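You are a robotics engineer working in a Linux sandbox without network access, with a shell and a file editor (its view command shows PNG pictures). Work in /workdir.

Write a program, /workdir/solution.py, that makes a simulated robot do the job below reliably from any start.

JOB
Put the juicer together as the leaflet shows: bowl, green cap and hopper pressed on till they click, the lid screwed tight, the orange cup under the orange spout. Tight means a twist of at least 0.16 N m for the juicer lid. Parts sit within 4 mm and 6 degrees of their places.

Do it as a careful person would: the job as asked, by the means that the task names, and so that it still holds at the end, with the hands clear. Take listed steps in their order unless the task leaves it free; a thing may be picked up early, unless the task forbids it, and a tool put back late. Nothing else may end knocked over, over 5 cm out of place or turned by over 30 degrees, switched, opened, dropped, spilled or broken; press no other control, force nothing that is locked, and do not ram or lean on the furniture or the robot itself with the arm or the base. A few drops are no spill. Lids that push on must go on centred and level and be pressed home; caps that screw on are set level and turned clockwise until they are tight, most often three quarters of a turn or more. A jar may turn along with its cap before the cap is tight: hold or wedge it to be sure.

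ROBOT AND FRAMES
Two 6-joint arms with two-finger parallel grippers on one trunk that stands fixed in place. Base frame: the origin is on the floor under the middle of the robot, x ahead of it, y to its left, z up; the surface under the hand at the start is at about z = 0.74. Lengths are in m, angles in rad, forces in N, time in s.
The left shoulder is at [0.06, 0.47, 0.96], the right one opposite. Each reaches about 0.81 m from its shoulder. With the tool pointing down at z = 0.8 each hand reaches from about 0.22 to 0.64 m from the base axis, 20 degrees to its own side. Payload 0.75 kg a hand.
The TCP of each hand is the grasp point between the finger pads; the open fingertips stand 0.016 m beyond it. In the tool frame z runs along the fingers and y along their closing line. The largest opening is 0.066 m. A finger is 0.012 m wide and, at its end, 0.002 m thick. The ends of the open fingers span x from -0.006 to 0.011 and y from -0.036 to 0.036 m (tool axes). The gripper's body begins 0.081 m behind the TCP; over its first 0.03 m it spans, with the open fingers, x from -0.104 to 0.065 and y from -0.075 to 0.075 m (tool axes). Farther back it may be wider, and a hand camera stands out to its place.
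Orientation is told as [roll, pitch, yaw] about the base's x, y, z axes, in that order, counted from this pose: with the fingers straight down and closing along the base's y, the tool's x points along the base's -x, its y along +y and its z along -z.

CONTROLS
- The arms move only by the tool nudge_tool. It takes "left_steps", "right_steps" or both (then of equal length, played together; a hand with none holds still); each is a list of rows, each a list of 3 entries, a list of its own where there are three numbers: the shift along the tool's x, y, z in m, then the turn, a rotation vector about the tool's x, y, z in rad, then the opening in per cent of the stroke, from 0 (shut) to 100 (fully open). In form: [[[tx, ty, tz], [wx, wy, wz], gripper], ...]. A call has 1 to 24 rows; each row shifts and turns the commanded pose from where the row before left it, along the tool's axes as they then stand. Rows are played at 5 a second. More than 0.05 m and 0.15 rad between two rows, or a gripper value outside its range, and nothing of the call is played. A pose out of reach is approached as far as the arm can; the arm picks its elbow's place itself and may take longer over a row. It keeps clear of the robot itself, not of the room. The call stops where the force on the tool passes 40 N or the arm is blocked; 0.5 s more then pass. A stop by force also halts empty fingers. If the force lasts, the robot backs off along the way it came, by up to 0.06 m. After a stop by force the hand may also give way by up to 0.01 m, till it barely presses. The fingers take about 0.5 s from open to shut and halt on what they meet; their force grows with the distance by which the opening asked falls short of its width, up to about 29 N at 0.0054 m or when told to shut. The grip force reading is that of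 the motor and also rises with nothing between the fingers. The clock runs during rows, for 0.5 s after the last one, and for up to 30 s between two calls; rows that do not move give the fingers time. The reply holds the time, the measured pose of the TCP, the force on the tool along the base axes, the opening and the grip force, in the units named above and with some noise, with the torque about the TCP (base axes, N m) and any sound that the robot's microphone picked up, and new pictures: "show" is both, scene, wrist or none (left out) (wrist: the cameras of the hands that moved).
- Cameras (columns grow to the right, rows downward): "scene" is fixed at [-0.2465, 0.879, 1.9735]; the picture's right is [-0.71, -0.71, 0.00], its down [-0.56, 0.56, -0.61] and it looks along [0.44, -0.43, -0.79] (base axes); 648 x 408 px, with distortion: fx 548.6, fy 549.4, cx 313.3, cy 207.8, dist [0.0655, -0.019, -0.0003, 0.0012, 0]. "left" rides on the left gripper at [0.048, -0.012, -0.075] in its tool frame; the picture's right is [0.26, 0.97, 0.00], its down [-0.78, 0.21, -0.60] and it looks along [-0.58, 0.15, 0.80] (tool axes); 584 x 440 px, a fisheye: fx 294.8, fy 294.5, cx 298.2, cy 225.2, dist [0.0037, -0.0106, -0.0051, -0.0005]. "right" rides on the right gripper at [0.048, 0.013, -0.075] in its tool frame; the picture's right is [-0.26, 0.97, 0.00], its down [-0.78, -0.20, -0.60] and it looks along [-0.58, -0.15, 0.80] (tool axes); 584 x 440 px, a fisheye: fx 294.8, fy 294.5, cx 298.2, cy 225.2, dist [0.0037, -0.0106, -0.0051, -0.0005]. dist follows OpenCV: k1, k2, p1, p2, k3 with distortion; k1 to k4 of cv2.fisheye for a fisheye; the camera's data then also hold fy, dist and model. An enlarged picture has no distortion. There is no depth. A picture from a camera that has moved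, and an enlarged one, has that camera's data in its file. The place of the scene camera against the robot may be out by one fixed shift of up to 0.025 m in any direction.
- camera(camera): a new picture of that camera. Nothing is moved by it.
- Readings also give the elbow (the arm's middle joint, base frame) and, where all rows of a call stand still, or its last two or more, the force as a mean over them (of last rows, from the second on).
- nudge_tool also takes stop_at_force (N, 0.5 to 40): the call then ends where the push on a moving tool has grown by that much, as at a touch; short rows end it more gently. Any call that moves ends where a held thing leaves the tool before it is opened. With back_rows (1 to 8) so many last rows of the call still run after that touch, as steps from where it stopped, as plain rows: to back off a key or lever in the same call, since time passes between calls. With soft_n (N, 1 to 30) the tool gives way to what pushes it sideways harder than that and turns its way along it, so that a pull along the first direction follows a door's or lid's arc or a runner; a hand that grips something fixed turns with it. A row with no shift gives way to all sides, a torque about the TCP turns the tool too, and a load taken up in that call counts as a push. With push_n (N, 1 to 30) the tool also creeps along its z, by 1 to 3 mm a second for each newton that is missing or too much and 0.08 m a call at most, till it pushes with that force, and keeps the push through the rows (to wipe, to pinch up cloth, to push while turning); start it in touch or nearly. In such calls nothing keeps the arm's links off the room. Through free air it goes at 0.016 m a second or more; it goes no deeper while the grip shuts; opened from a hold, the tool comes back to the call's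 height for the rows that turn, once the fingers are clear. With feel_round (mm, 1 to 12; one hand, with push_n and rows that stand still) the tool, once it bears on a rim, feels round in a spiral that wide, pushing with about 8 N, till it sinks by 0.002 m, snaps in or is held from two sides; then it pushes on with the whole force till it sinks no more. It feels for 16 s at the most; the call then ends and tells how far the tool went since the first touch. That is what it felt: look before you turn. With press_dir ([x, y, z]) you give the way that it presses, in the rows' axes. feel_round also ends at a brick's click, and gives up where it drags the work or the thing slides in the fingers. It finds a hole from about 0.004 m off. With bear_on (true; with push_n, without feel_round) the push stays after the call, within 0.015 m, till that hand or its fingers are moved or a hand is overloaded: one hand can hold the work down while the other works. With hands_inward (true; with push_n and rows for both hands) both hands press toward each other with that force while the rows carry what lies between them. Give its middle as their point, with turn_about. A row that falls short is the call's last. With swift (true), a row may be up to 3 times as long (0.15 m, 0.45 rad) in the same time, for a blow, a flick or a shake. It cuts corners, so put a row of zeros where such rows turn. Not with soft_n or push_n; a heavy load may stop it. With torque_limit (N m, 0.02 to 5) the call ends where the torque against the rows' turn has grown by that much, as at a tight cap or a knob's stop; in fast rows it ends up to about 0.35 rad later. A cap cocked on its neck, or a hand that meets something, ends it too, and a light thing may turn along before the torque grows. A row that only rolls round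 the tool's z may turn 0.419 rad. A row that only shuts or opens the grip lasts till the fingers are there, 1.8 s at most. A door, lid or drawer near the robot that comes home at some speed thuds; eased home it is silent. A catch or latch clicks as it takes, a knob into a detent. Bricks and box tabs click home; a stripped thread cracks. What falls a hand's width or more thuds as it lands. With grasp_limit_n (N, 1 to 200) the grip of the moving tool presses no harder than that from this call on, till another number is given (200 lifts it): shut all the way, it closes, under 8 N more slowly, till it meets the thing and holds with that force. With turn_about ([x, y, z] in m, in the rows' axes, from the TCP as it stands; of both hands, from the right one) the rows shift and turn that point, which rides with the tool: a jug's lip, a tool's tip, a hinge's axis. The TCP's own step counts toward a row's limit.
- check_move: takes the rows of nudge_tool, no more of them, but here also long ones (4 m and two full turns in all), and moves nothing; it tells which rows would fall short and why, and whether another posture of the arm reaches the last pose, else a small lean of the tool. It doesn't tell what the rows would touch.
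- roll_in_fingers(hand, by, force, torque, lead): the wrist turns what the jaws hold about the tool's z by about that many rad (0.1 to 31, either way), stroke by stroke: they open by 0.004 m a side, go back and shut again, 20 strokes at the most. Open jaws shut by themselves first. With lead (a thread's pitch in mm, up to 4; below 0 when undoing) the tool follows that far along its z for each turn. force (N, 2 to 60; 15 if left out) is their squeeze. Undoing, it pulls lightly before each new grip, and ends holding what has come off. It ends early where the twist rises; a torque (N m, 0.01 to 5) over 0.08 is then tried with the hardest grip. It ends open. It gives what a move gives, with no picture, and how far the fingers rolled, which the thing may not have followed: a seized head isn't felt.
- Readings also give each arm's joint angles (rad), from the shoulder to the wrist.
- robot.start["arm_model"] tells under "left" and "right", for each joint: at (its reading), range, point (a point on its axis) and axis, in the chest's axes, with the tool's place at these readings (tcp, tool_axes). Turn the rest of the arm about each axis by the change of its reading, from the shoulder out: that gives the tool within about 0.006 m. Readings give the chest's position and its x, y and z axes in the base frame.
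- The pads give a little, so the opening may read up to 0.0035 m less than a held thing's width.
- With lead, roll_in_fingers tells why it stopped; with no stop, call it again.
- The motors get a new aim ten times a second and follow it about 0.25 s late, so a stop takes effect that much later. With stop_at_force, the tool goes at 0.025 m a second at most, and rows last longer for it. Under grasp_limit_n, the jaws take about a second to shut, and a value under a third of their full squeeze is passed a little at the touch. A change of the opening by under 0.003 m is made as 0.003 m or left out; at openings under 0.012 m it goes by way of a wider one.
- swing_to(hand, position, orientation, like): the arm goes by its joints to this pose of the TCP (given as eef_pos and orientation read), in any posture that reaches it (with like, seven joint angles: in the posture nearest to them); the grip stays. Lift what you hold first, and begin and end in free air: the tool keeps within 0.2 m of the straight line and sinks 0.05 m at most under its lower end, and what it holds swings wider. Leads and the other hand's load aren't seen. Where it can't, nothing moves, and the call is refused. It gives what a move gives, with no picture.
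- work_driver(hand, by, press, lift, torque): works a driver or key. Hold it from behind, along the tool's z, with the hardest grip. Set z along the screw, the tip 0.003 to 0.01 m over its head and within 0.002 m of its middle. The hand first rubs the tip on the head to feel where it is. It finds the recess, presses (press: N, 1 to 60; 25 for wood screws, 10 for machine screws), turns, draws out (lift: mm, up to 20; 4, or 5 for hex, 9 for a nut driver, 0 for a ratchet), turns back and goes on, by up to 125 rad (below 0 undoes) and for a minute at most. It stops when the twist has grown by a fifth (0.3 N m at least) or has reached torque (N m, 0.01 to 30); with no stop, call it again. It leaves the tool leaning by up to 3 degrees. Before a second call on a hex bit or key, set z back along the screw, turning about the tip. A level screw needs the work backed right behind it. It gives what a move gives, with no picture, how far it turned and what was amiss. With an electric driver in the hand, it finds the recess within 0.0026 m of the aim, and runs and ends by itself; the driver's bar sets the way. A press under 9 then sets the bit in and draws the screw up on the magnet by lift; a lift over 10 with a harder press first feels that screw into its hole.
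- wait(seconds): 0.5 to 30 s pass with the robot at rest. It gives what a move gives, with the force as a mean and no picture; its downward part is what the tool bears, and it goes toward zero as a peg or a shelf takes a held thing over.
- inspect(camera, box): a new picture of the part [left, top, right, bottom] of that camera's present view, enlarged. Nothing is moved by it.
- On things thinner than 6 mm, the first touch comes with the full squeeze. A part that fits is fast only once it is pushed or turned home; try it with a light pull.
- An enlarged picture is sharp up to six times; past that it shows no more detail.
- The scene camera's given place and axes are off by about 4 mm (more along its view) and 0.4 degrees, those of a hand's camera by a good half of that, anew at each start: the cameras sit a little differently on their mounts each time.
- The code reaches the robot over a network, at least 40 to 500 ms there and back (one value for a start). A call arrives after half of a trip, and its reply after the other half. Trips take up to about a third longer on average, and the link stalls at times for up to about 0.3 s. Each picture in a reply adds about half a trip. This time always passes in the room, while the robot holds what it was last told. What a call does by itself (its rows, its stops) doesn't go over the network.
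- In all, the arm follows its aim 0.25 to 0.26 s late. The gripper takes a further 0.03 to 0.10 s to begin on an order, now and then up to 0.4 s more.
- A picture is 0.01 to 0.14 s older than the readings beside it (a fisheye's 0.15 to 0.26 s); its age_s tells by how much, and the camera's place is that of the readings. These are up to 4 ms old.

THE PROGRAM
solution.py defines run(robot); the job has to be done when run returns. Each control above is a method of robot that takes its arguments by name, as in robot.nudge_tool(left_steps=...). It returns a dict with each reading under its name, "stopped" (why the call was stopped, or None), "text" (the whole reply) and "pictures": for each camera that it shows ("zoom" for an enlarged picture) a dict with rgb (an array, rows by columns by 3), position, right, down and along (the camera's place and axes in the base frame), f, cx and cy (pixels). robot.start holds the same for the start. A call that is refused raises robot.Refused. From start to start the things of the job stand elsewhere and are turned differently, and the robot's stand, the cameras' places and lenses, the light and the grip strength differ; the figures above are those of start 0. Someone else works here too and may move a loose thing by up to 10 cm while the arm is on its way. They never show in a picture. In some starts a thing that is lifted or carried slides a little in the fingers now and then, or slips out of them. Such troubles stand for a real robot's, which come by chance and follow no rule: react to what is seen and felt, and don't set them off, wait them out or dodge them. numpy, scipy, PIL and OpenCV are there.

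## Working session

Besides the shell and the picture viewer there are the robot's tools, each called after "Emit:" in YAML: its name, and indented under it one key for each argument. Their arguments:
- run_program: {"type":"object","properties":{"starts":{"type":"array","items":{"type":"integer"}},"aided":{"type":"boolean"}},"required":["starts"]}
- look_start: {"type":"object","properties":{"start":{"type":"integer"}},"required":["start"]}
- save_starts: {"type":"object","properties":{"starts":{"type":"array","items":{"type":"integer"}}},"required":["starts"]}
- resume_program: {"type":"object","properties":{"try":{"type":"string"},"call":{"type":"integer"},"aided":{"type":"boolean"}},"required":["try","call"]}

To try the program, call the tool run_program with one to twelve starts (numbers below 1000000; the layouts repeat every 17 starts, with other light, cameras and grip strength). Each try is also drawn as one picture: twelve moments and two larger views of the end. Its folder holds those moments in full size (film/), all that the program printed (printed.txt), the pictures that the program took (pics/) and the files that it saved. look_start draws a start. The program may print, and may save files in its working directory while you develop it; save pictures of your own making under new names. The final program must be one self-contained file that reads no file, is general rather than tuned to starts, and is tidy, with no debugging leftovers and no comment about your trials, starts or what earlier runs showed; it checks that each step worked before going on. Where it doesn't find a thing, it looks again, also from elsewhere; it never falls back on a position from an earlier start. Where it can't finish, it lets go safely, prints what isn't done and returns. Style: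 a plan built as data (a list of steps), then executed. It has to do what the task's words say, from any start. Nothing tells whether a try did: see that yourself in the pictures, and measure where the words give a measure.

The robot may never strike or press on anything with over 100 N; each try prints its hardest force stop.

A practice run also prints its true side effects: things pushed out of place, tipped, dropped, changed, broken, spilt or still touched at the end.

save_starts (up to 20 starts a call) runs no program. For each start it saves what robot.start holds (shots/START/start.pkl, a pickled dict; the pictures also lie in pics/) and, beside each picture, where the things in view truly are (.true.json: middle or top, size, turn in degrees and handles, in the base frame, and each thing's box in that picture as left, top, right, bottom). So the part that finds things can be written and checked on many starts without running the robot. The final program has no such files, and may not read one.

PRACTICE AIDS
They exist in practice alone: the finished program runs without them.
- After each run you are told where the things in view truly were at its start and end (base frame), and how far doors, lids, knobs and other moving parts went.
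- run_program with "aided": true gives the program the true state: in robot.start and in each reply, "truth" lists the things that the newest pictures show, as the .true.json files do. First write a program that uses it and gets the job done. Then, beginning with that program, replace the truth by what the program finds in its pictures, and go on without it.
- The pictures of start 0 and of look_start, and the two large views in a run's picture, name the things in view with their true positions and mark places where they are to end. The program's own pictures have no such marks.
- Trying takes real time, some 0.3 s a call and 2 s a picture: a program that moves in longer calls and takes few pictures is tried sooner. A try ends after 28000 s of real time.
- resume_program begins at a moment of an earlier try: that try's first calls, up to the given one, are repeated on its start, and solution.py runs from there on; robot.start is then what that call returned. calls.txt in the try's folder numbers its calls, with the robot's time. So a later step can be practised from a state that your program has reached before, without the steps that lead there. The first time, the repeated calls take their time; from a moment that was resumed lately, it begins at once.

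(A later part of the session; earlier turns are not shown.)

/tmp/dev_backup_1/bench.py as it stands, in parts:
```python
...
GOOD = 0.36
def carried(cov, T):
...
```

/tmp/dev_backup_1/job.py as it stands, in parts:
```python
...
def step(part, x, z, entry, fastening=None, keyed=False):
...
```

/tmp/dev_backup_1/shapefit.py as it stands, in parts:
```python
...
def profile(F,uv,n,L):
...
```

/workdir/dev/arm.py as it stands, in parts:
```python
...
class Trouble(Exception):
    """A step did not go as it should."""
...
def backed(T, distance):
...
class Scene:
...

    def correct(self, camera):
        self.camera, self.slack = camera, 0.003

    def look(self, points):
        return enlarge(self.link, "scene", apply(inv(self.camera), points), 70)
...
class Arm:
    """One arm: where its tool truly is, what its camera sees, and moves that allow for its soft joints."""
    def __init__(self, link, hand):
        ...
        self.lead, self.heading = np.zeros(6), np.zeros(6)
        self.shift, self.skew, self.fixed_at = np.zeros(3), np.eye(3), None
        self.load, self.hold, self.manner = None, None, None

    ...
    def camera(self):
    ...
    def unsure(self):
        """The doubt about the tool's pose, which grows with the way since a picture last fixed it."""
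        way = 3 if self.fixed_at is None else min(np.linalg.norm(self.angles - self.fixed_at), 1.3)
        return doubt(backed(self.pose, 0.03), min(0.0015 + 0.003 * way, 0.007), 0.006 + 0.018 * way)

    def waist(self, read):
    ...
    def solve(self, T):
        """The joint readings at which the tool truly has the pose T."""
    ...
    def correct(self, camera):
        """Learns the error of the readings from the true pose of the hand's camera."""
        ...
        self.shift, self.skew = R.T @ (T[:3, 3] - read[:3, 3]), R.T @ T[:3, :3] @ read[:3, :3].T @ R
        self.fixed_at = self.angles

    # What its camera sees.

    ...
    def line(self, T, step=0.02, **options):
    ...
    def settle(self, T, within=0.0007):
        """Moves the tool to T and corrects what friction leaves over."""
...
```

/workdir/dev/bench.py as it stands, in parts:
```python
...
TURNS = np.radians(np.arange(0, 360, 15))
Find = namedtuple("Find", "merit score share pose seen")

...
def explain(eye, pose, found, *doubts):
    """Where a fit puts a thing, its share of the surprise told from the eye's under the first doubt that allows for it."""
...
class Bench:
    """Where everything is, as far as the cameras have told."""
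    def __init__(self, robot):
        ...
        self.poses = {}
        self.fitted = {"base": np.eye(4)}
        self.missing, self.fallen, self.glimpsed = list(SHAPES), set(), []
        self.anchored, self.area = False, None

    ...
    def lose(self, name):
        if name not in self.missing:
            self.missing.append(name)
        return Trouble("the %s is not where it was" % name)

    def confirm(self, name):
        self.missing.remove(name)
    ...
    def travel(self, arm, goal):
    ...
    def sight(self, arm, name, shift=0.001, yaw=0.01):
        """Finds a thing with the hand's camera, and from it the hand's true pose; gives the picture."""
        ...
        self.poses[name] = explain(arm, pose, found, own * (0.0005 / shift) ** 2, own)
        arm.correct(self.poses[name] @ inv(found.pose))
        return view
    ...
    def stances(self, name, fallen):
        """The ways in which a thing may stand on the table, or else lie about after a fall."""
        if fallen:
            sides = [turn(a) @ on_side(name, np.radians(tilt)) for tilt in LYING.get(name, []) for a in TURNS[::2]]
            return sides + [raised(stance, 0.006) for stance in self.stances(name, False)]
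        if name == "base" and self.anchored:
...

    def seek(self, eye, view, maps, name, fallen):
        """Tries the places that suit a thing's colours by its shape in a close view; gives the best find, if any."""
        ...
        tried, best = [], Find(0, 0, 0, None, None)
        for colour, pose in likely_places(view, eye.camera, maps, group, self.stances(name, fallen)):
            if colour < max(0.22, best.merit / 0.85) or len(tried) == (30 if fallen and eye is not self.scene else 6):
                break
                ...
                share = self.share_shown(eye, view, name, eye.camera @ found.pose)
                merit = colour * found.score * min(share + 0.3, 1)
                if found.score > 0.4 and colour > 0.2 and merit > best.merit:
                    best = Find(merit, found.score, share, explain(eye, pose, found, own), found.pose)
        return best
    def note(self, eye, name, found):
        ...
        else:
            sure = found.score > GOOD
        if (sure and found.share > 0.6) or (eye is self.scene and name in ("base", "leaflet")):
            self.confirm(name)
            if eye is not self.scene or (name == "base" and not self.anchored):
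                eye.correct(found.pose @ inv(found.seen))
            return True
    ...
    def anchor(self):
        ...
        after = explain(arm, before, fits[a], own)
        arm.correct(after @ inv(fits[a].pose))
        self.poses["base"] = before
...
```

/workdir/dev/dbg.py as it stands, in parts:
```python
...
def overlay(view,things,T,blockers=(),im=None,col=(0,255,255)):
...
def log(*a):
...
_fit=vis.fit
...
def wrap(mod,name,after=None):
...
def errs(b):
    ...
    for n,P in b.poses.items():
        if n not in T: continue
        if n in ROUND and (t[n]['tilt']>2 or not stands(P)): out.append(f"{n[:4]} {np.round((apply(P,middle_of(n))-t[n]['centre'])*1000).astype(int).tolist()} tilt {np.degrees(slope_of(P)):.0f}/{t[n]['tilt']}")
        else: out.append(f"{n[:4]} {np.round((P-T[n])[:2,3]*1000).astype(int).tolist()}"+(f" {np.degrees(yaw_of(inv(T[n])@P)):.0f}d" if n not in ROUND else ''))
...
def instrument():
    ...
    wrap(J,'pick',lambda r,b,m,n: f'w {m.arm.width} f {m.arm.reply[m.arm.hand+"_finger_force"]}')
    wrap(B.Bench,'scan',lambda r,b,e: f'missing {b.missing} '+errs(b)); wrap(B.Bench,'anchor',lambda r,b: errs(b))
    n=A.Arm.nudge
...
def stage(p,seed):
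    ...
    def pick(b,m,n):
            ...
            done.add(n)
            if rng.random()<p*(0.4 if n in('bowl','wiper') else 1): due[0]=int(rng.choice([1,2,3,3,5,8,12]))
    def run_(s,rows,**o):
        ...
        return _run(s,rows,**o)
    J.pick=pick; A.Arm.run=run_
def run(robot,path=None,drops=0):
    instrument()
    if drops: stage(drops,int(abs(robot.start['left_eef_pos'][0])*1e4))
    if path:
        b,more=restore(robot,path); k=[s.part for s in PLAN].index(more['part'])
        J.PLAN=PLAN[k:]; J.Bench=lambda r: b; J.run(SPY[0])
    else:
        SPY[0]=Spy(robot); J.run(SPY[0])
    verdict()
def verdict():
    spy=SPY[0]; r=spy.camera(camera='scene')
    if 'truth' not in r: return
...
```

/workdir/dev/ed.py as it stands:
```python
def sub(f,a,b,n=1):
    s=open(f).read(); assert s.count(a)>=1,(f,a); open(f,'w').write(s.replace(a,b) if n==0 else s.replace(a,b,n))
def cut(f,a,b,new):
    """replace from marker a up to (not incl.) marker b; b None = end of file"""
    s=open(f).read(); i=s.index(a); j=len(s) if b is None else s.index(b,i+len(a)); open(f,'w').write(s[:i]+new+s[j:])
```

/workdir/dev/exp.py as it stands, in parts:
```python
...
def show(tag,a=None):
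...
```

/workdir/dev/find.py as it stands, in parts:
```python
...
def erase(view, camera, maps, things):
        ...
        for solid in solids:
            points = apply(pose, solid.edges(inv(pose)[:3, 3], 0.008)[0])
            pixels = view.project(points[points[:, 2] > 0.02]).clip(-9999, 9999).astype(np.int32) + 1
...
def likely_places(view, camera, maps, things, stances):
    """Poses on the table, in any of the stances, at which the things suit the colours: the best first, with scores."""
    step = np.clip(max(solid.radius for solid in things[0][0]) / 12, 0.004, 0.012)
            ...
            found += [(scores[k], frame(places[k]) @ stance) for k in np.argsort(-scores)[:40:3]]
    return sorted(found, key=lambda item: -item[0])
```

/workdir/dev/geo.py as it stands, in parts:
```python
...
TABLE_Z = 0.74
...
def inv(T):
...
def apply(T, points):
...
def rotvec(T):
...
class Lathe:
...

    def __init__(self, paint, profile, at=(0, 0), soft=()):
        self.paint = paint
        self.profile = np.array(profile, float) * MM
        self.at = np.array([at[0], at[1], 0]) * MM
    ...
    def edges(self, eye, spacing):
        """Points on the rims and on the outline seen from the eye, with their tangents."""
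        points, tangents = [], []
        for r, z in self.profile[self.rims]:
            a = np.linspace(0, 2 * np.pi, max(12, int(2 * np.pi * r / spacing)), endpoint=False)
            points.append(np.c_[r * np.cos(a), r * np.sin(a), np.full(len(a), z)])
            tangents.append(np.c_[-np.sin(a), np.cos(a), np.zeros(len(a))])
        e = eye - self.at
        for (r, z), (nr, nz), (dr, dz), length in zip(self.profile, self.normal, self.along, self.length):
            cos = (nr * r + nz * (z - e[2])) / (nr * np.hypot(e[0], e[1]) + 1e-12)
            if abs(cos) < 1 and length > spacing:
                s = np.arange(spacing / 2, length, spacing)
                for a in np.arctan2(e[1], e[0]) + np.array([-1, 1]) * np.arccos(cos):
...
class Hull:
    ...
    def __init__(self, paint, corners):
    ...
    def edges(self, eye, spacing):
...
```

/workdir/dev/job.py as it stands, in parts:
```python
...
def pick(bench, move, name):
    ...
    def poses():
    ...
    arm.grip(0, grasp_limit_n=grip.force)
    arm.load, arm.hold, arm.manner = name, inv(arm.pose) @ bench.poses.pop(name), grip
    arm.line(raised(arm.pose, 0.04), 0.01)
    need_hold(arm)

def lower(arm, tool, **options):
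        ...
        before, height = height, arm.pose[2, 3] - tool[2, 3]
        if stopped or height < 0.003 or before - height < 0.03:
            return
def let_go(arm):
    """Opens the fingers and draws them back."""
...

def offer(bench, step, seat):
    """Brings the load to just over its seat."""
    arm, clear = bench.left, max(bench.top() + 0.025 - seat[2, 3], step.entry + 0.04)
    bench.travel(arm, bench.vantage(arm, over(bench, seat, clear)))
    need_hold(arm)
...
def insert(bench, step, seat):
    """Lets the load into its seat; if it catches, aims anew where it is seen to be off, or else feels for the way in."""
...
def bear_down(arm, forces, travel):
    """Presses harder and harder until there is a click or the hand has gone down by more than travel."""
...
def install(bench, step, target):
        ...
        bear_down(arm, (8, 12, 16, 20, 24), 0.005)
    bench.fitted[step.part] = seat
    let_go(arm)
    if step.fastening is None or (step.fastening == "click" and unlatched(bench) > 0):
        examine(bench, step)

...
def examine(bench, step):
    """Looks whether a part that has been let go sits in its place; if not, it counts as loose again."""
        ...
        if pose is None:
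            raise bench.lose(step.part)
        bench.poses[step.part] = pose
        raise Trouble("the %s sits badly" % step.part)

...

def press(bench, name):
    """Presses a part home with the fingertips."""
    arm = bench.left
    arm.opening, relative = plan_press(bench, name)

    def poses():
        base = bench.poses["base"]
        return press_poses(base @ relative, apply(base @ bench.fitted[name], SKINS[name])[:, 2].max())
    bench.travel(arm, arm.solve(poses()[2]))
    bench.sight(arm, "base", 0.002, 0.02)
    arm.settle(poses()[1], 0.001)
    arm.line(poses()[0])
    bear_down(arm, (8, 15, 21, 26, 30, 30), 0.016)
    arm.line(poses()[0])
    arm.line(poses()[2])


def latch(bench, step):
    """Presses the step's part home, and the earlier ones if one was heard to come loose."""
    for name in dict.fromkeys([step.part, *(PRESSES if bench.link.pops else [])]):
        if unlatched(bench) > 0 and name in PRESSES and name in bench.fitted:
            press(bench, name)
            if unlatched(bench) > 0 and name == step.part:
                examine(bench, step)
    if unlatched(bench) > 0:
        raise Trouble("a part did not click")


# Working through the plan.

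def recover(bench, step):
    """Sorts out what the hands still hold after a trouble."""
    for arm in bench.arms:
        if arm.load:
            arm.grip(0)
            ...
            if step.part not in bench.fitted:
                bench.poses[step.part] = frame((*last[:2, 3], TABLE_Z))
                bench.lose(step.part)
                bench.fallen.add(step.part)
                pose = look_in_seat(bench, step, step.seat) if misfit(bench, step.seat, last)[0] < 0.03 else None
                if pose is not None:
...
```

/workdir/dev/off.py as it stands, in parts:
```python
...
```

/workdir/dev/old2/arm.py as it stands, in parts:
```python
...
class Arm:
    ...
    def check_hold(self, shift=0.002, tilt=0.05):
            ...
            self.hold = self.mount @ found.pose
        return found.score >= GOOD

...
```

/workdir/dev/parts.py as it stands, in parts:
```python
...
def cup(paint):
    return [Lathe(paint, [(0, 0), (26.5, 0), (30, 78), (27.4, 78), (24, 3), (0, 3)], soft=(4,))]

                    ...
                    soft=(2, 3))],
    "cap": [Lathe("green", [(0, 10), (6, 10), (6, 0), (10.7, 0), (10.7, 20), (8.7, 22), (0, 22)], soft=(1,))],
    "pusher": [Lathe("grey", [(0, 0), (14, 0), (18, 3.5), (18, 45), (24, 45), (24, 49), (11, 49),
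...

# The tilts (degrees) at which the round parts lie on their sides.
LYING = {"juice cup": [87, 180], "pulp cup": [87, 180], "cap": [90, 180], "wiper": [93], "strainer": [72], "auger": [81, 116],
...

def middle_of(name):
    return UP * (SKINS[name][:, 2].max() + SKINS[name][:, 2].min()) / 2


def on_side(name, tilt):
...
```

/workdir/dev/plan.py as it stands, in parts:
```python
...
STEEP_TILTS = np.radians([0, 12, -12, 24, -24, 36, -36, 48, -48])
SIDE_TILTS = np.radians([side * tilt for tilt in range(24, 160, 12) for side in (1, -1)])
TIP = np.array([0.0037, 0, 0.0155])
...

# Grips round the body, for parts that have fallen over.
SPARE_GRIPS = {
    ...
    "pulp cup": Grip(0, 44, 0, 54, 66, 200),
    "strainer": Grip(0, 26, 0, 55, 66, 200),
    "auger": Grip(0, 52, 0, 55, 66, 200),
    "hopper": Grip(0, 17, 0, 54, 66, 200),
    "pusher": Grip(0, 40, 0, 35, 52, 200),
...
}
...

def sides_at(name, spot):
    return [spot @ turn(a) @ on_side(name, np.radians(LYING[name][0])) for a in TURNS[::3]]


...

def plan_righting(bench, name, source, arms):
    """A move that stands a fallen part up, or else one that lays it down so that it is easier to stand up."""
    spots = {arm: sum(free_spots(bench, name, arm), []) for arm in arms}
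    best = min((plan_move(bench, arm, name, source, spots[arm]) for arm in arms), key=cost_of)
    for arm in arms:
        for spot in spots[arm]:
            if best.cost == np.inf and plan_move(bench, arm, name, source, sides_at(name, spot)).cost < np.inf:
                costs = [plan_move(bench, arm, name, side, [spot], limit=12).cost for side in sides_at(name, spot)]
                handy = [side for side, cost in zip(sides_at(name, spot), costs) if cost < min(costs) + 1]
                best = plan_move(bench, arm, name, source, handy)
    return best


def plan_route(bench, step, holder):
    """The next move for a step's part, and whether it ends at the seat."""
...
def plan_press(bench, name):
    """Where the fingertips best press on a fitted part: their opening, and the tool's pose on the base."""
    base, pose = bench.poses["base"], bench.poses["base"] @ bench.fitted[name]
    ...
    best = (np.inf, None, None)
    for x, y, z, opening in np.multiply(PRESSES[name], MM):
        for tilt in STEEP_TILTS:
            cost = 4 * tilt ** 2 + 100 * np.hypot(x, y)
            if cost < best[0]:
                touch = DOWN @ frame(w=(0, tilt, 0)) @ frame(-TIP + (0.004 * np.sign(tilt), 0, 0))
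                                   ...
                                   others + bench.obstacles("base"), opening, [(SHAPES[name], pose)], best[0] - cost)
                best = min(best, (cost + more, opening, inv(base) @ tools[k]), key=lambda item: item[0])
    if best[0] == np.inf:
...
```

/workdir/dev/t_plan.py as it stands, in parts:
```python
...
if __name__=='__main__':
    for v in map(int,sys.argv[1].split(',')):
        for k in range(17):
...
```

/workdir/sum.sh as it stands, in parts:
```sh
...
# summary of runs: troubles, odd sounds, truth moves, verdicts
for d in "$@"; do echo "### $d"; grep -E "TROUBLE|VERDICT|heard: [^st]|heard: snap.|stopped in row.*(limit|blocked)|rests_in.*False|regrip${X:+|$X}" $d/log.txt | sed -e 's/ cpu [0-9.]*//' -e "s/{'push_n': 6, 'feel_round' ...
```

```bash
cd /workdir/runs; f(){ sed -e 's/ cpu [0-9.]*//' -e 's/ t=[0-9.]*//' -e 's/ q5.*//' | cut -c1-${1:-170}; }; awk '/^== lid/{p=1} p' 041_start31/log.txt | grep -v "seek\|review\|recover\|vantage\|sight\|check_hold\|^==\|look_in\|push 6" | f 130 | head -75
```

```text
  plan_route [364] left cost 1.72 direct False tilt 12 target [460. 580. 740.] 0
  pick [378] w 0.0442 f 30.9
  plan_route [378] left cost 1.54 direct False tilt 11 target [460. 580. 740.] 0
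  lower [384] {} F [1.5 0.9 4.3] w 0.0439
  plan_route [386] left cost 0.00 direct True tilt 0 target [429.3 300.3 885.2] 0
  pick [400] w 0.0439 f 31.4
  plan_route [400] left cost 0.00 direct True tilt 1 target [429.3 300.3 885.2] 0
  offer [417] REL lid est [ 0.7  0.  13.4] true [ 1.  -1.  12.8] tilt 0
   [418] {'push_n': 6} heard: pop
  lower [418] {} F [-3.7  2.5  1.8] w 0.0439
  rests_in [420] True 0.1 REL lid est [-0.6  0.3  3.5] true [-0.   0.   2.8] tilt 0
   [422] {'push_n': 6, 'torque_limit': 0.3} stopped in row 16 (left hand): the torque grew by the amount asked; the commanded pose
   [423] {'push_n': 6, 'torque_limit': 0.3} stopped in row 3 (left hand): the torque grew by the amount asked; the commanded pose 
  screw [423] 0.4711425821229565
    push 8 z 887.6 F [-5.   0.8 14.3]
    push 15 z 887.6 F [-8.4  2.7 17.6]
   [435] {'push_n': 21} heard: snap
    push 21 z 887.4 F [-14.4   4.2  28.6]
  press [437] bowl snaps 3
  plan_route [437] right cost 4.06 direct False tilt 41 target [300. -60. 740.] 0
  pick [455] w 0.0011 f 30.9
  plan_route [455] right cost 3.35 direct False tilt 41 target [300. -60. 740.] 0
  lower [460] {} F [ 1.3 -1.   8.1] w 0.0006
  plan_route [462] left cost 1.26 direct True tilt 41 target [429.3 300.3 978.2] 0
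  pick [478] w 0.0013 f 30.7
  plan_route [478] left cost 0.56 direct True tilt 41 target [429.3 300.3 978.2] 0
  offer [492] REL hopper est [-0.7 -1.1 15.3] true [ 0.  -1.  14.8] tilt 0
   [493] {'push_n': 6} heard: pop
  lower [493] {} F [-1.5  0.5  0.9] w 0.0013
  rests_in [494] False 0.1 REL hopper est [0.8 0.7 8.6] true [2.  1.  8.8] tilt 0
   [495] {'push_n': 6, 'feel_round': 4} the left tool went since the first touch: [-0.0036, 0.0085, 0.0004]
  lower [495] {'feel_round': 4} F [-0.4 -2.2  6.2] w 0.0013
  rests_in [496] False 2.7 REL hopper est [-4.2  5.4  3.5] true [-4.   6.   0.8] tilt 3
  lower [505] {} F [-2.6  1.4  7.8] w 0.0013
  rests_in [506] False 0.9 REL hopper est [ 0.8 -0.6 12.4] true [ 1.  -1.  11.8] tilt 1
   [507] {'push_n': 6, 'feel_round': 4} the left tool went since the first touch: [0.0006, 0.0001, -0.0101] | stopped in row 9 (le
  lower [507] {'feel_round': 4} F [-4.9  2.5  4.7] w 0.0013
  rests_in [508] True 0.8 REL hopper est [ 1.3 -0.7  2.3] true [ 2.  -1.   1.8] tilt 0
  rests_in [511] True 0.2 REL hopper est [-0.2  0.   0.4] true [-1.   1.   2.8] tilt 0
    push 8 z 1009.0 F [ 4.8 -2.3 10.8]
    push 15 z 1008.9 F [ 5.9 -2.2 16.5]
    push 21 z 1006.7 F [ 1.4 -0.9 22. ]
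   [522] {'push_n': 26} heard: snap
    push 26 z 1006.7 F [ 1.2 -0.1 30.9]
  press [524] hopper snaps 4
  rests_in [525] True 0.0 REL hopper est [ 0.  0. -0.] true [ 0.   0.  -0.2] tilt 0
    push 8 z 887.8 F [-2.4 -0.9 11.6]
    push 15 z 887.7 F [-10.1   2.5  20.8]
    push 21 z 887.7 F [-12.5   4.1  25.2]
    push 26 z 887.5 F [-17.5   5.3  34.9]
    push 30 z 887.5 F [-20.2   7.8  33.1]
   [537] {'push_n': 30} stopped in row 1 (left hand): the force on the tool passed its limit at 40 N (the readings are from after 
    push 30 z 887.7 F [-7.3  2.2  9.1]
  press [539] bowl snaps 4
    push 8 z 899.8 F [ 7.9 -1.4 12.4]
    push 15 z 898.2 F [ 8.1 -0.3 14.7]
    push 21 z 893.8 F [ 9.2  1.6 17.2]
  press [551] cap snaps 4
!! TROUBLE hopper a part did not click
    push 8 z 1007.9 F [ 3.5 -1.4 12.1]
    push 15 z 1007.9 F [ 3.6 -1.1 19.3]
    push 21 z 1007.9 F [ 1.  -0.6 25. ]
    push 26 z 1007.9 F [ 0.9  1.1 30.1]
    push 30 z 1007.9 F [ 0.6  1.7 34.8]
    push 30 z 1007.9 F [ 0.   1.4 33.7]
  press [563] hopper snaps 4
  rests_in [564] True 0.1 REL hopper est [ 0. -0.  0.] true [ 0.   0.  -0.2] tilt 0
    push 8 z 887.5 F [-4.2  2.4 11.1]
   [570] {'push_n': 15} heard: snap
    push 15 z 887.3 F [-11.5   3.   21.4]
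  press [572] bowl snaps 5
  plan_route [572] left cost 2.19 direct True tilt 36 target [429.5 300.3 948.2] 0
  pick [582] w 0.0236 f 31.0
  plan_route [582] left cost 0.42 direct True tilt 36 target [429.5 300.3 948.2] 0
  offer [597] REL pusher est [ 0.6  1.9 48.3] true [ 2.   1.  48.8] tilt 0
```

```bash
cd /workdir/dev; cat > _a.py <<'EOF'
from ed import *
# gloss
sub('geo.py','''    def __init__(self, paint, profile, at=(0, 0), soft=()):
        self.paint = paint
''','''    def __init__(self, paint, profile, at=(0, 0), soft=(), glossy=False):
        self.paint, self.glossy = paint, glossy
''')
sub('geo.py','''        """Points on the rims and on the outline seen from the eye, with their tangents."""
        points, tangents = [], []
        for r, z in self.profile[self.rims]:
            a = np.linspace(0, 2 * np.pi, max(12, int(2 * np.pi * r / spacing)), endpoint=False)
            points.append(np.c_[r * np.cos(a), r * np.sin(a), np.full(len(a), z)])
            tangents.append(np.c_[-np.sin(a), np.cos(a), np.zeros(len(a))])
        e = eye - self.at
''','''        """Points on the rims and on the outline seen from the eye, with their tangents."""
        points, tangents, e = [], [], eye - self.at
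        depth = abs(e[2] - self.profile[:, 1].max() / 2)
        # Seen end on, a glossy wall mirrors what is round it, and only the near rims show.
        mirrors = self.glossy and np.hypot(e[0], e[1]) < 0.6 * depth
        for r, z in self.profile[self.rims]:
            if not mirrors or abs(e[2] - z) < depth:
                a = np.linspace(0, 2 * np.pi, max(12, int(2 * np.pi * r / spacing)), endpoint=False)
                points.append(np.c_[r * np.cos(a), r * np.sin(a), np.full(len(a), z)])
                tangents.append(np.c_[-np.sin(a), np.cos(a), np.zeros(len(a))])
''')
sub('geo.py','if abs(cos) < 1 and length > spacing:','if abs(cos) < 1 and length > spacing and not mirrors:')
sub('parts.py','(24, 3), (0, 3)], soft=(4,))]','(24, 3), (0, 3)], soft=(4,), glossy=paint == "black")]')
sub('parts.py','(6, 0), (10.7, 0), (10.7, 20), (8.7, 22)','(6, 0), (10.9, 0), (10.9, 20), (8.9, 22)')
sub('find.py','points = apply(pose, solid.edges(inv(pose)[:3, 3], 0.008)[0])','points = apply(pose, solid.edges(np.ones(3) * (9, 0, 0), 0.008)[0])') if 0 else None
EOF
python _a.py; cat > x3.py <<'EOF'
from off import *
import glob
for f in ['041_start43/o/091_sight_pulpcup','041_start43/o/099_sight_pulpcup','041_start43/o/107_sight_pulpcup','034_start7/o/061_sight_pulpcup','034_start7/o/066_sight_pulpcup','034_start7/o/069_sight_pulpcup','035_start12/o/099_sight_pulpcup','035_start12/o/105_sight_pulpcup']:
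    try: d=pickle.load(open(f'/workdir/runs/{f}.pkl','rb'))
    except Exception as e: print(f,e); continue
    p=dict(d['pic']); p['rgb']=cv2.imdecode(p['rgb'],1); v=View(p,p.get('scale',1))
    bl=[(FINGERS[s],T) for s,(_,T) in zip((-1,1),d['blockers'][:2])]
    out=[]
    for k in (1,9):
        r=dbg._fit(v,[(SHAPES['pulp cup'],np.eye(4))],d['prior'],d['cov']*k,bl); e=inv(d['prior'])@r.pose
        out.append(f"{r.score:.2f} n={r.count} {apply(e,(0,0,.078))*1000-(0,0,78)} {np.degrees(rotvec(e))}")
    print(f[:17],f"{d['fit'][2]:.2f}",*out)
    cv2.imwrite(f'/workdir/v/p_{f[9:11].strip("/")}_{f.split("/")[-1][:3]}.jpg',overlay(v,[(SHAPES['pulp cup'],np.eye(4))],r.pose,bl))
EOF
OMP_NUM_THREADS=1 python x3.py
```

```text
041_start43/o/091 0.36 0.78 n=319 [1.6 0.4 1.5] [-2.4  3.7  0. ] 0.92 n=321 [1.5 0.4 1.7] [-2.7  4.2  0. ]
041_start43/o/099 0.30 0.51 n=323 [2.9 1.4 3.6] [-3.3  5.8  0. ] 0.90 n=327 [2.8 1.3 4. ] [-3.6  6.4 -0. ]
041_start43/o/107 0.28 0.42 n=298 [ 6.2  5.  -5.8] [-0.5  1.1  0. ] 0.87 n=333 [3.5 0.  5.5] [-4.1  8.1  0. ]
034_start7/o/061_ 0.32 0.71 n=329 [2.2 2.4 1.6] [-3.2  4.  -0. ] 0.93 n=332 [2.1 2.4 1.8] [-3.6  4.5  0. ]
034_start7/o/066_ 0.44 0.66 n=214 [ 1.7 -4.6 -0.1] [-2.3  2.5 -0. ] 0.94 n=218 [ 1.5 -4.7  1. ] [-3.7  4.1  0. ]
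034_start7/o/069_ 0.34 0.48 n=337 [2.2 2.7 2.2] [-0.8  1.3  0. ] 0.90 n=357 [-0.2  3.   7.3] [-3.8  4.9  0. ]
035_start12/o/099 0.45 0.94 n=228 [ -7.7 -36.1  -0.5] [ 0.1 -0.   0. ] 0.97 n=227 [ -7.7 -36.1  -0.5] [ 0.2 -0.1  0. ]
035_start12/o/105 0.38 0.89 n=321 [0.2 1.3 1. ] [-1.6  1.  -0. ] 0.95 n=323 [0.2 1.4 1.2] [-2.   1.3 -0. ]
```

```bash
cd /workdir/dev; cat > _a.py <<'EOF'
from ed import *
# the doubt that a sighting leaves
sub('arm.py','''        self.shift, self.skew, self.fixed_at = np.zeros(3), np.eye(3), None
''','''        self.shift, self.skew = np.zeros(3), np.eye(3)
        self.fixed_at, self.residue = self.angles, doubt(frame((0, 0, 0.07)), 0.005, 0.055)
''')
sub('arm.py','''        """The doubt about the tool's pose, which grows with the way since a picture last fixed it."""
        way = 3 if self.fixed_at is None else min(np.linalg.norm(self.angles - self.fixed_at), 1.3)
        return doubt(backed(self.pose, 0.03), min(0.0015 + 0.003 * way, 0.007), 0.006 + 0.018 * way)
''','''        """The doubt about the tool's pose: what the last picture left open, and more for the way since then."""
        way = min(np.linalg.norm(self.angles - self.fixed_at), 1.3)
        return carried(self.residue, self.camera) + doubt(backed(self.pose, 0.03), 0.0015 + 0.003 * way, 0.006 + 0.018 * way)
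''')
sub('arm.py','''    def correct(self, camera):
        """Learns the error of the readings from the true pose of the hand's camera."""
        T, read = camera @ inv(self.mount), read_pose(self.reply, self.hand)
''','''    def correct(self, pose, found):
        """Learns the error of the readings from the fit found for a thing that has that pose."""
        T, read = pose @ inv(self.mount @ found.pose), read_pose(self.reply, self.hand)
''')
sub('arm.py','''        self.fixed_at = self.angles

''','''        self.fixed_at, self.residue = self.angles, 0.6 * found.cov

''')
sub('arm.py','''    def correct(self, camera):
        self.camera, self.slack = camera, 0.003
''','''    def correct(self, pose, found):
        self.camera, self.slack = pose @ inv(found.pose), 0.003
''')
sub('bench.py','arm.correct(self.poses[name] @ inv(found.pose))','arm.correct(self.poses[name], found)')
sub('bench.py','eye.correct(found.pose @ inv(found.seen))','eye.correct(found.pose, found.fit)')
sub('bench.py','arm.correct(after @ inv(fits[a].pose))','arm.correct(after, fits[a])')
sub('bench.py','"merit score share pose seen"','"merit score share pose fit"')
sub('bench.py','explain(eye, pose, found, own), found.pose)','explain(eye, pose, found, own), found)')
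# stances
cut('parts.py','LYING = ','\n\n\ndef middle_of','''LYING = {"juice cup": 87, "pulp cup": 87, "cap": 90, "wiper": 93, "strainer": 72, "auger": 81, "lid": 115, "hopper": 61,
         "pusher": 82}
TOPPLED = {"juice cup": 180, "pulp cup": 180, "cap": 180, "wiper": 180, "strainer": 180, "auger": 116, "lid": 180,
           "hopper": 180, "pusher": 106}''')
sub('parts.py','# The tilts (degrees) at which the round parts lie on their sides.','# The tilts (degrees) at which the round parts lie on their sides, and those at which they lie head down.')
sub('bench.py','''            sides = [turn(a) @ on_side(name, np.radians(tilt)) for tilt in LYING.get(name, []) for a in TURNS[::2]]
''','''            tilts = [LYING[name], TOPPLED[name]] if name in ROUND else []
            sides = [turn(a) @ on_side(name, np.radians(tilt)) for tilt in tilts for a in (TURNS[::2] if tilt < 180 else [0])]
''')
sub('plan.py','LYING[name][0]','LYING[name]')
sub('plan.py','''    "strainer": Grip(0, 26, 0, 55, 66, 200),
''','''    "wiper": Grip(49, 13, 0, 9.3, 26, 200),
    "strainer": Grip(0, 26, 0, 55, 66, 200),
''')
sub('plan.py','# Grips round the body, for parts','# Grips lower down, for parts')
sub('plan.py','SIDE_TILTS = np.radians([side * tilt for tilt in range(24, 160, 12) for side in (1, -1)])','SIDE_TILTS = np.radians([side * tilt for tilt in range(24, 181, 12) for side in (1, -1)])')
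# nearness
sub('bench.py','''        self.missing, self.fallen, self.glimpsed = list(SHAPES), set(), []
''','''        self.missing, self.fallen, self.glimpsed, self.last_seen = list(SHAPES), set(), [], {}
''')
sub('bench.py','''            self.missing.append(name)
        return Trouble''','''            self.missing.append(name)
            self.last_seen.setdefault(name, self.poses[name][:3, 3])
        return Trouble''')
sub('bench.py','''        for colour, pose in likely_places(view, eye.camera, maps, group, self.stances(name, fallen)):
            if colour < max(0.22, best.merit / 0.85) or''','''        places = likely_places(view, eye.camera, maps, group, self.stances(name, fallen))
        for hope, pose in sorted(((colour * self.nearness(name, pose), pose) for colour, pose in places), key=lambda p: -p[0]):
            if hope < max(0.2, best.merit / 0.85) or''')
sub('bench.py','merit = colour * found.score * min(share + 0.3, 1)','merit = colour * found.score * min(share + 0.3, 1) * self.nearness(name, pose)')
sub('bench.py','''    def seek(self, eye''','''    def nearness(self, name, pose):
        """How likely it is that a lost thing has got as far as that pose."""
        away = np.linalg.norm((pose[:3, 3] - self.last_seen.get(name, pose[:3, 3]))[:2])
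        return 0.4 + 0.6 * np.exp(-(away / 0.3) ** 4)

    def seek(self, eye''')
sub('bench.py','''            sure = found.score > GOOD
''','''            sure = found.score > GOOD and np.linalg.norm(found.fit.pose[:3, 3]) < 0.36
''')
sub('find.py','''which the things suit the colours: the best first, with scores."""''','''which the things suit the colours, each after its score."""''')
sub('find.py','    return sorted(found, key=lambda item: -item[0])','    return found')
sub('job.py','''    arm.load, arm.hold, arm.manner = name, inv(arm.pose) @ bench.poses.pop(name), grip
''','''    arm.load, arm.hold, arm.manner = name, inv(arm.pose) @ bench.poses.pop(name), grip
    bench.last_seen.pop(name, None)
''')
sub('job.py','''            raise bench.lose(step.part)
        bench.poses[step.part] = pose
        raise Trouble("the %s sits badly" % step.part)''','''            raise bench.drop(step.part, bench.poses["base"] @ step.seat)
        bench.poses[step.part] = pose
        raise Trouble("the %s sits badly" % step.part)''')
sub('job.py','''                bench.poses[step.part] = frame((*last[:2, 3], TABLE_Z))
                bench.lose(step.part)
                bench.fallen.add(step.part)
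''','''                bench.drop(step.part, last)
''')
sub('bench.py','''    def confirm(self, name):''','''    def drop(self, name, pose):
        """Notes that a part has fallen from that pose."""
        self.poses[name] = frame((*pose[:2, 3], TABLE_Z))
        self.fallen.add(name)
        return self.lose(name)

    def confirm(self, name):''')
sub('job.py','if stopped or height < 0.003 or before - height < 0.03:','if stopped or height < 0.003 or before - height < (0.03 if options else 0.004):')
EOF
python _a.py; cat x.py; grep -n "fixed_at\|\.correct(" *.py | grep -v "^_a"
```

```text
from off import *
import plan,sys
for name in list(LYING)[1:][int(sys.argv[1])::2]:
    for tilt in LYING[name]:
        out=''; t=time.time()
        for place in ((.35,.55),(.55,.45),(.3,-.05),(.5,-.2)):
            for a in TURNS[::8]:
                b=Bench(R(0)); b.poses={'base':frame((.45,.22,.74),(0,0,1.5)),name:frame((*place,.74),(0,0,a))@on_side(name,np.radians(tilt))}; b.missing=[]
                b.area=ConvexHull([(.25,-.3),(.6,-.3),(.6,.7),(.25,.7)]).equations
                best=plan_righting(b,name,b.poses[name],b.arms)
                out+=f'{best.cost:.0f}'.replace('inf','-')+('L' if best.cost<99 and slope_of(best.target)>.5 else '')+','
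            out+=' '
        print(name,tilt,out,f'{(time.time()-t)/12:.0f}s',flush=True)
arm.py:114:        self.fixed_at, self.residue = self.angles, doubt(frame((0, 0, 0.07)), 0.005, 0.055)
arm.py:141:        way = min(np.linalg.norm(self.angles - self.fixed_at), 1.3)
arm.py:169:        self.fixed_at, self.residue = self.angles, 0.6 * found.cov
bench.py:142:        arm.correct(self.poses[name], found)
bench.py:226:                eye.correct(found.pose, found.fit)
bench.py:312:        arm.correct(after, fits[a])
```

```bash
cd /workdir/dev; cat > _a.py <<'EOF'
from ed import *
cut('job.py','def press(bench, name):','# Working through the plan.','''def press(bench, name):
    """Presses a part home with the fingertips; tells whether it clicked."""
    arm, snaps = bench.left, bench.link.snaps
    spot, relative = plan_press(bench, name)

    def poses():
        base = bench.poses["base"]
        return press_poses(base @ relative, apply(base @ bench.fitted[name], SKINS[name])[:, 2].max())
    arm.opening = spot[3] * MM
    bench.travel(arm, arm.solve(poses()[2]))
    bench.sight(arm, "base", 0.002, 0.02)
    arm.settle(poses()[1], 0.001)
    arm.line(poses()[0])
    bear_down(arm, (8, 15, 21, 26, 30, 30), 0.016)
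    if bench.link.snaps > snaps:
        bench.clicked.add(name)
    else:
        bench.pressed_in_vain.append(spot)
    arm.line(poses()[0])
    arm.line(poses()[2])
    return bench.link.snaps > snaps


def latch(bench, step):
    """Presses home what was heard to come loose, most likely the bowl, and then the step's own part."""
    if len(bench.clicked) > bench.link.snaps - bench.link.pops:
        if not any(press(bench, name) for name in ("bowl", "bowl", "bowl", "hopper", "cap") if name in bench.clicked):
            raise Trouble("the part that came loose did not click again")
    elif not press(bench, step.part):
        examine(bench, step)
        raise Trouble("the %s did not click" % step.part)


''')
sub('job.py','''    offer(bench, step, seat)
    insert(bench, step, seat)
''','''    offer(bench, step, seat)
    snaps = bench.link.snaps
    insert(bench, step, seat)
''')
sub('job.py','''    bench.fitted[step.part] = seat
    let_go(arm)
    if step.fastening is None or (step.fastening == "click" and unlatched(bench) > 0):
''','''    if step.fastening == "click" and bench.link.snaps > snaps:
        bench.clicked.add(step.part)
    bench.fitted[step.part] = seat
    let_go(arm)
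    if step.fastening != "screw" and step.part not in bench.clicked:
''')
sub('bench.py','''        self.fitted = {"base": np.eye(4)}
''','''        self.fitted, self.clicked, self.pressed_in_vain = {"base": np.eye(4)}, set(), []
''')
sub('plan.py','''"""Where the fingertips best press on a fitted part: their opening, and the tool's pose on the base."""''','''"""The spot at which the fingertips best press on a fitted part, and the tool's pose there on the base."""''')
sub('plan.py','''    for x, y, z, opening in np.multiply(PRESSES[name], MM):
        for tilt in STEEP_TILTS:
            cost = 4 * tilt ** 2 + 100 * np.hypot(x, y)
''','''    for spot in PRESSES[name]:
        x, y, z, opening = np.multiply(spot, MM)
        for tilt in STEEP_TILTS:
            cost = 4 * tilt ** 2 + 100 * np.hypot(x, y) + 3 * bench.pressed_in_vain.count(spot)
''')
sub('plan.py','best = min(best, (cost + more, opening, inv','best = min(best, (cost + more, spot, inv')
# dev: go on after a failed step
sub('dbg.py','''    J.pick=pick; A.Arm.run=run_
''','''    J.pick=pick; A.Arm.run=run_
    _co=J.carry_out
    def carry_out(b,step):
        try: _co(b,step)
        except Trouble:
            log('!! TROUBLE GAVE UP',step.part); print('GAVE UP',step.part)
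            if step.part in('bowl','lid','hopper','pusher') or any(a.load for a in b.arms): raise
            if step.part in b.missing: b.missing.remove(step.part); b.poses.pop(step.part,None)
            b.fallen.discard(step.part)
            if b.missing: raise
    J.carry_out=carry_out
''')
sub('dbg.py','wrap(B.Bench,\'scan\'','''wrap(B.Bench,'seek',lambda r,b,e,v,m,n,f: f'{n} {f} merit {r.merit:.2f} score {r.score:.2f} share {r.share:.2f}'); wrap(B.Bench,'scan\'''')
sub('dbg.py','''        if n not in T: continue
''','''        if n not in T or (b.area is not None and n not in b.last_seen): continue
''')
EOF
python _a.py; cat > x.py <<'EOF'
from off import *
import plan,sys
for name in list(LYING)[1:][int(sys.argv[1])::2]:
    for tilt in [[LYING,TOPPLED][int(sys.argv[2])][name]]:
        out=''; t=time.time()
        for place in ((.35,.55),(.55,.45),(.3,-.05),(.5,-.2),(.58,0),(.5,.7)):
            for a in TURNS[::8] if tilt<180 else [0]:
                b=Bench(R(0)); b.poses={'base':frame((.45,.22,.74),(0,0,1.5)),name:frame((*place,.74),(0,0,a))@on_side(name,np.radians(tilt))}; b.missing=[]
                b.area=ConvexHull([(.25,-.3),(.6,-.3),(.6,.7),(.25,.7)]).equations
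                best=plan_righting(b,name,b.poses[name],b.arms)
                out+=f'{best.cost:.0f}'.replace('inf','-')+('L' if best.cost<99 and slope_of(best.target)>.5 else '')+','
            out+=' '
        print(name,tilt,out,f'{(time.time()-t):.0f}s',flush=True)
EOF
export OMP_NUM_THREADS=1; (timeout 500 python x.py 0 1 > p0.txt 2>&1 &  timeout 500 python x.py 1 1 > p1.txt 2>&1; wait); cat p0.txt p1.txt
```

```text
pulp cup 180 4L, 4L, 4L, 8L, 5L, 4L,  26s
wiper 180 4L, 4L, 4L, 6L, 4L, 4L,  64s
auger 116 6,6,7, 1L,6,1L, 9,2L,2L, 3L,7,7, 6L,2L,7, 1L,6,6,  30s
hopper 180 -, -, -, -, -, -,  41s
cap 180 6L, 5L, 6L, -, 7L, 5L,  32s
strainer 180 6L, 6L, 6L, 6L, 6L, 6L,  42s
lid 180 -, -, -, -, -, -,  33s
pusher 106 5,5,6, 1L,5,7, 6,7,7, 1L,5,5, 4L,7,6, 1L,5,5,  22s
```

```bash
cd /workdir/dev; export OMP_NUM_THREADS=1; (timeout 550 python x.py 0 0 > p0.txt 2>&1 &  timeout 550 python x.py 1 0 > p1.txt 2>&1; wait); cat p0.txt p1.txt
```

```text
pulp cup 87 3,3,3, 5,3,3, 4,4,4, 5,3,3, 4L,3,4, 5,3,3,  9s
wiper 93 4,3,4, 3L,3,3, 4,4,4, 4L,4,4, 3L,4,4, 2L,3,4,  56s
auger 81 3,3,3, 4,3,3, 3,3,3, 4,3,3, 4L,3,3, 4,3,3,  9s
hopper 61 2,2,2, 2,2,2, 2,2,2, 2,2,2, 4L,3,3, 2,2,2,  15s
cap 90 6,6,6, 2L,6,2L, 2L,2L,2L, 2L,6,6, -,7L,7, 2L,6,6,  35s
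strainer 72 2,2,2, 1L,2,2, 2,2,3, 1L,2,2, 3L,2,2, 1L,2,2,  28s
lid 115 6,5,5, -,5,6, 6,6,6, 1L,6,5, -,7,6, 1L,5,5,  16s
pusher 82 3,3,3, 4,3,3, 3,3,4, 4,3,3, 5L,3,3, 4,3,3,  9s
```

```bash
cd /workdir/dev; cat > _a.py <<'EOF'
from ed import *
sub('plan.py','''def sides_at(name, spot):
    return [spot @ turn(a) @ on_side(name, np.radians(LYING[name])) for a in TURNS[::3]]
''','''def sides_at(name, spot, tilt):
    return [spot @ turn(a) @ on_side(name, np.radians(tilt)) for a in TURNS[::3]]
''')
cut('plan.py','def plan_righting','def plan_route','''def plan_righting(bench, name, source, arms):
    """A move that stands a fallen part up, or else lays it down, or leans it till it will tip, so that that gets easier."""
    spots = {arm: sum(free_spots(bench, name, arm), []) for arm in arms}
    best = min((plan_move(bench, arm, name, source, spots[arm]) for arm in arms), key=cost_of)
    for tilt in (LYING[name], 100):
        for arm, spot in [(arm, spot) for arm in arms for spot in spots[arm]]:
            sides = sides_at(name, spot, tilt)
            if best.cost == np.inf and plan_move(bench, arm, name, source, sides).cost < np.inf:
                costs = [plan_move(bench, arm, name, side, [spot], limit=12).cost for side in sides_at(name, spot, LYING[name])]
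                best = plan_move(bench, arm, name, source, [side for side, cost in zip(sides, costs) if cost <= min(costs) + 1])
    return best


''')
sub('plan.py','''    "hopper": Grip(0, 17''','''    "lid": Grip(60.7, 15, 0, 3.5, 18, 200),
    "hopper": Grip(0, 17''')
sub('job.py','''    let_go(arm)


# Putting on.''','''    let_go(arm)
    if slope_of(target) > FALLEN:
        bench.drop(name, target)


# Putting on.''')
sub('dbg.py','[1,2,3,3,5,8,12]','[1,2,3,4,6,9,12,16]')
sub('x.py',"list(LYING)[1:][int(sys.argv[1])::2]","sys.argv[1].split(',')")
EOF
python _a.py; export OMP_NUM_THREADS=1; (timeout 500 python x.py hopper 1 > p0.txt 2>&1 &  timeout 500 python x.py lid 1 > p1.txt 2>&1; wait); cat p0.txt p1.txt; cat > ../solution.py <<'EOF'
import sys; sys.path.insert(0,'/workdir/dev')
import dbg
def run(robot): dbg.run(robot,drops=0.6)
EOF
```

```text
hopper 180 4L, 4L, 4L, 4L, 4L, 4L,  61s
lid 180 3L, 3L, 3L, 3L, 3L, 3L,  59s
```

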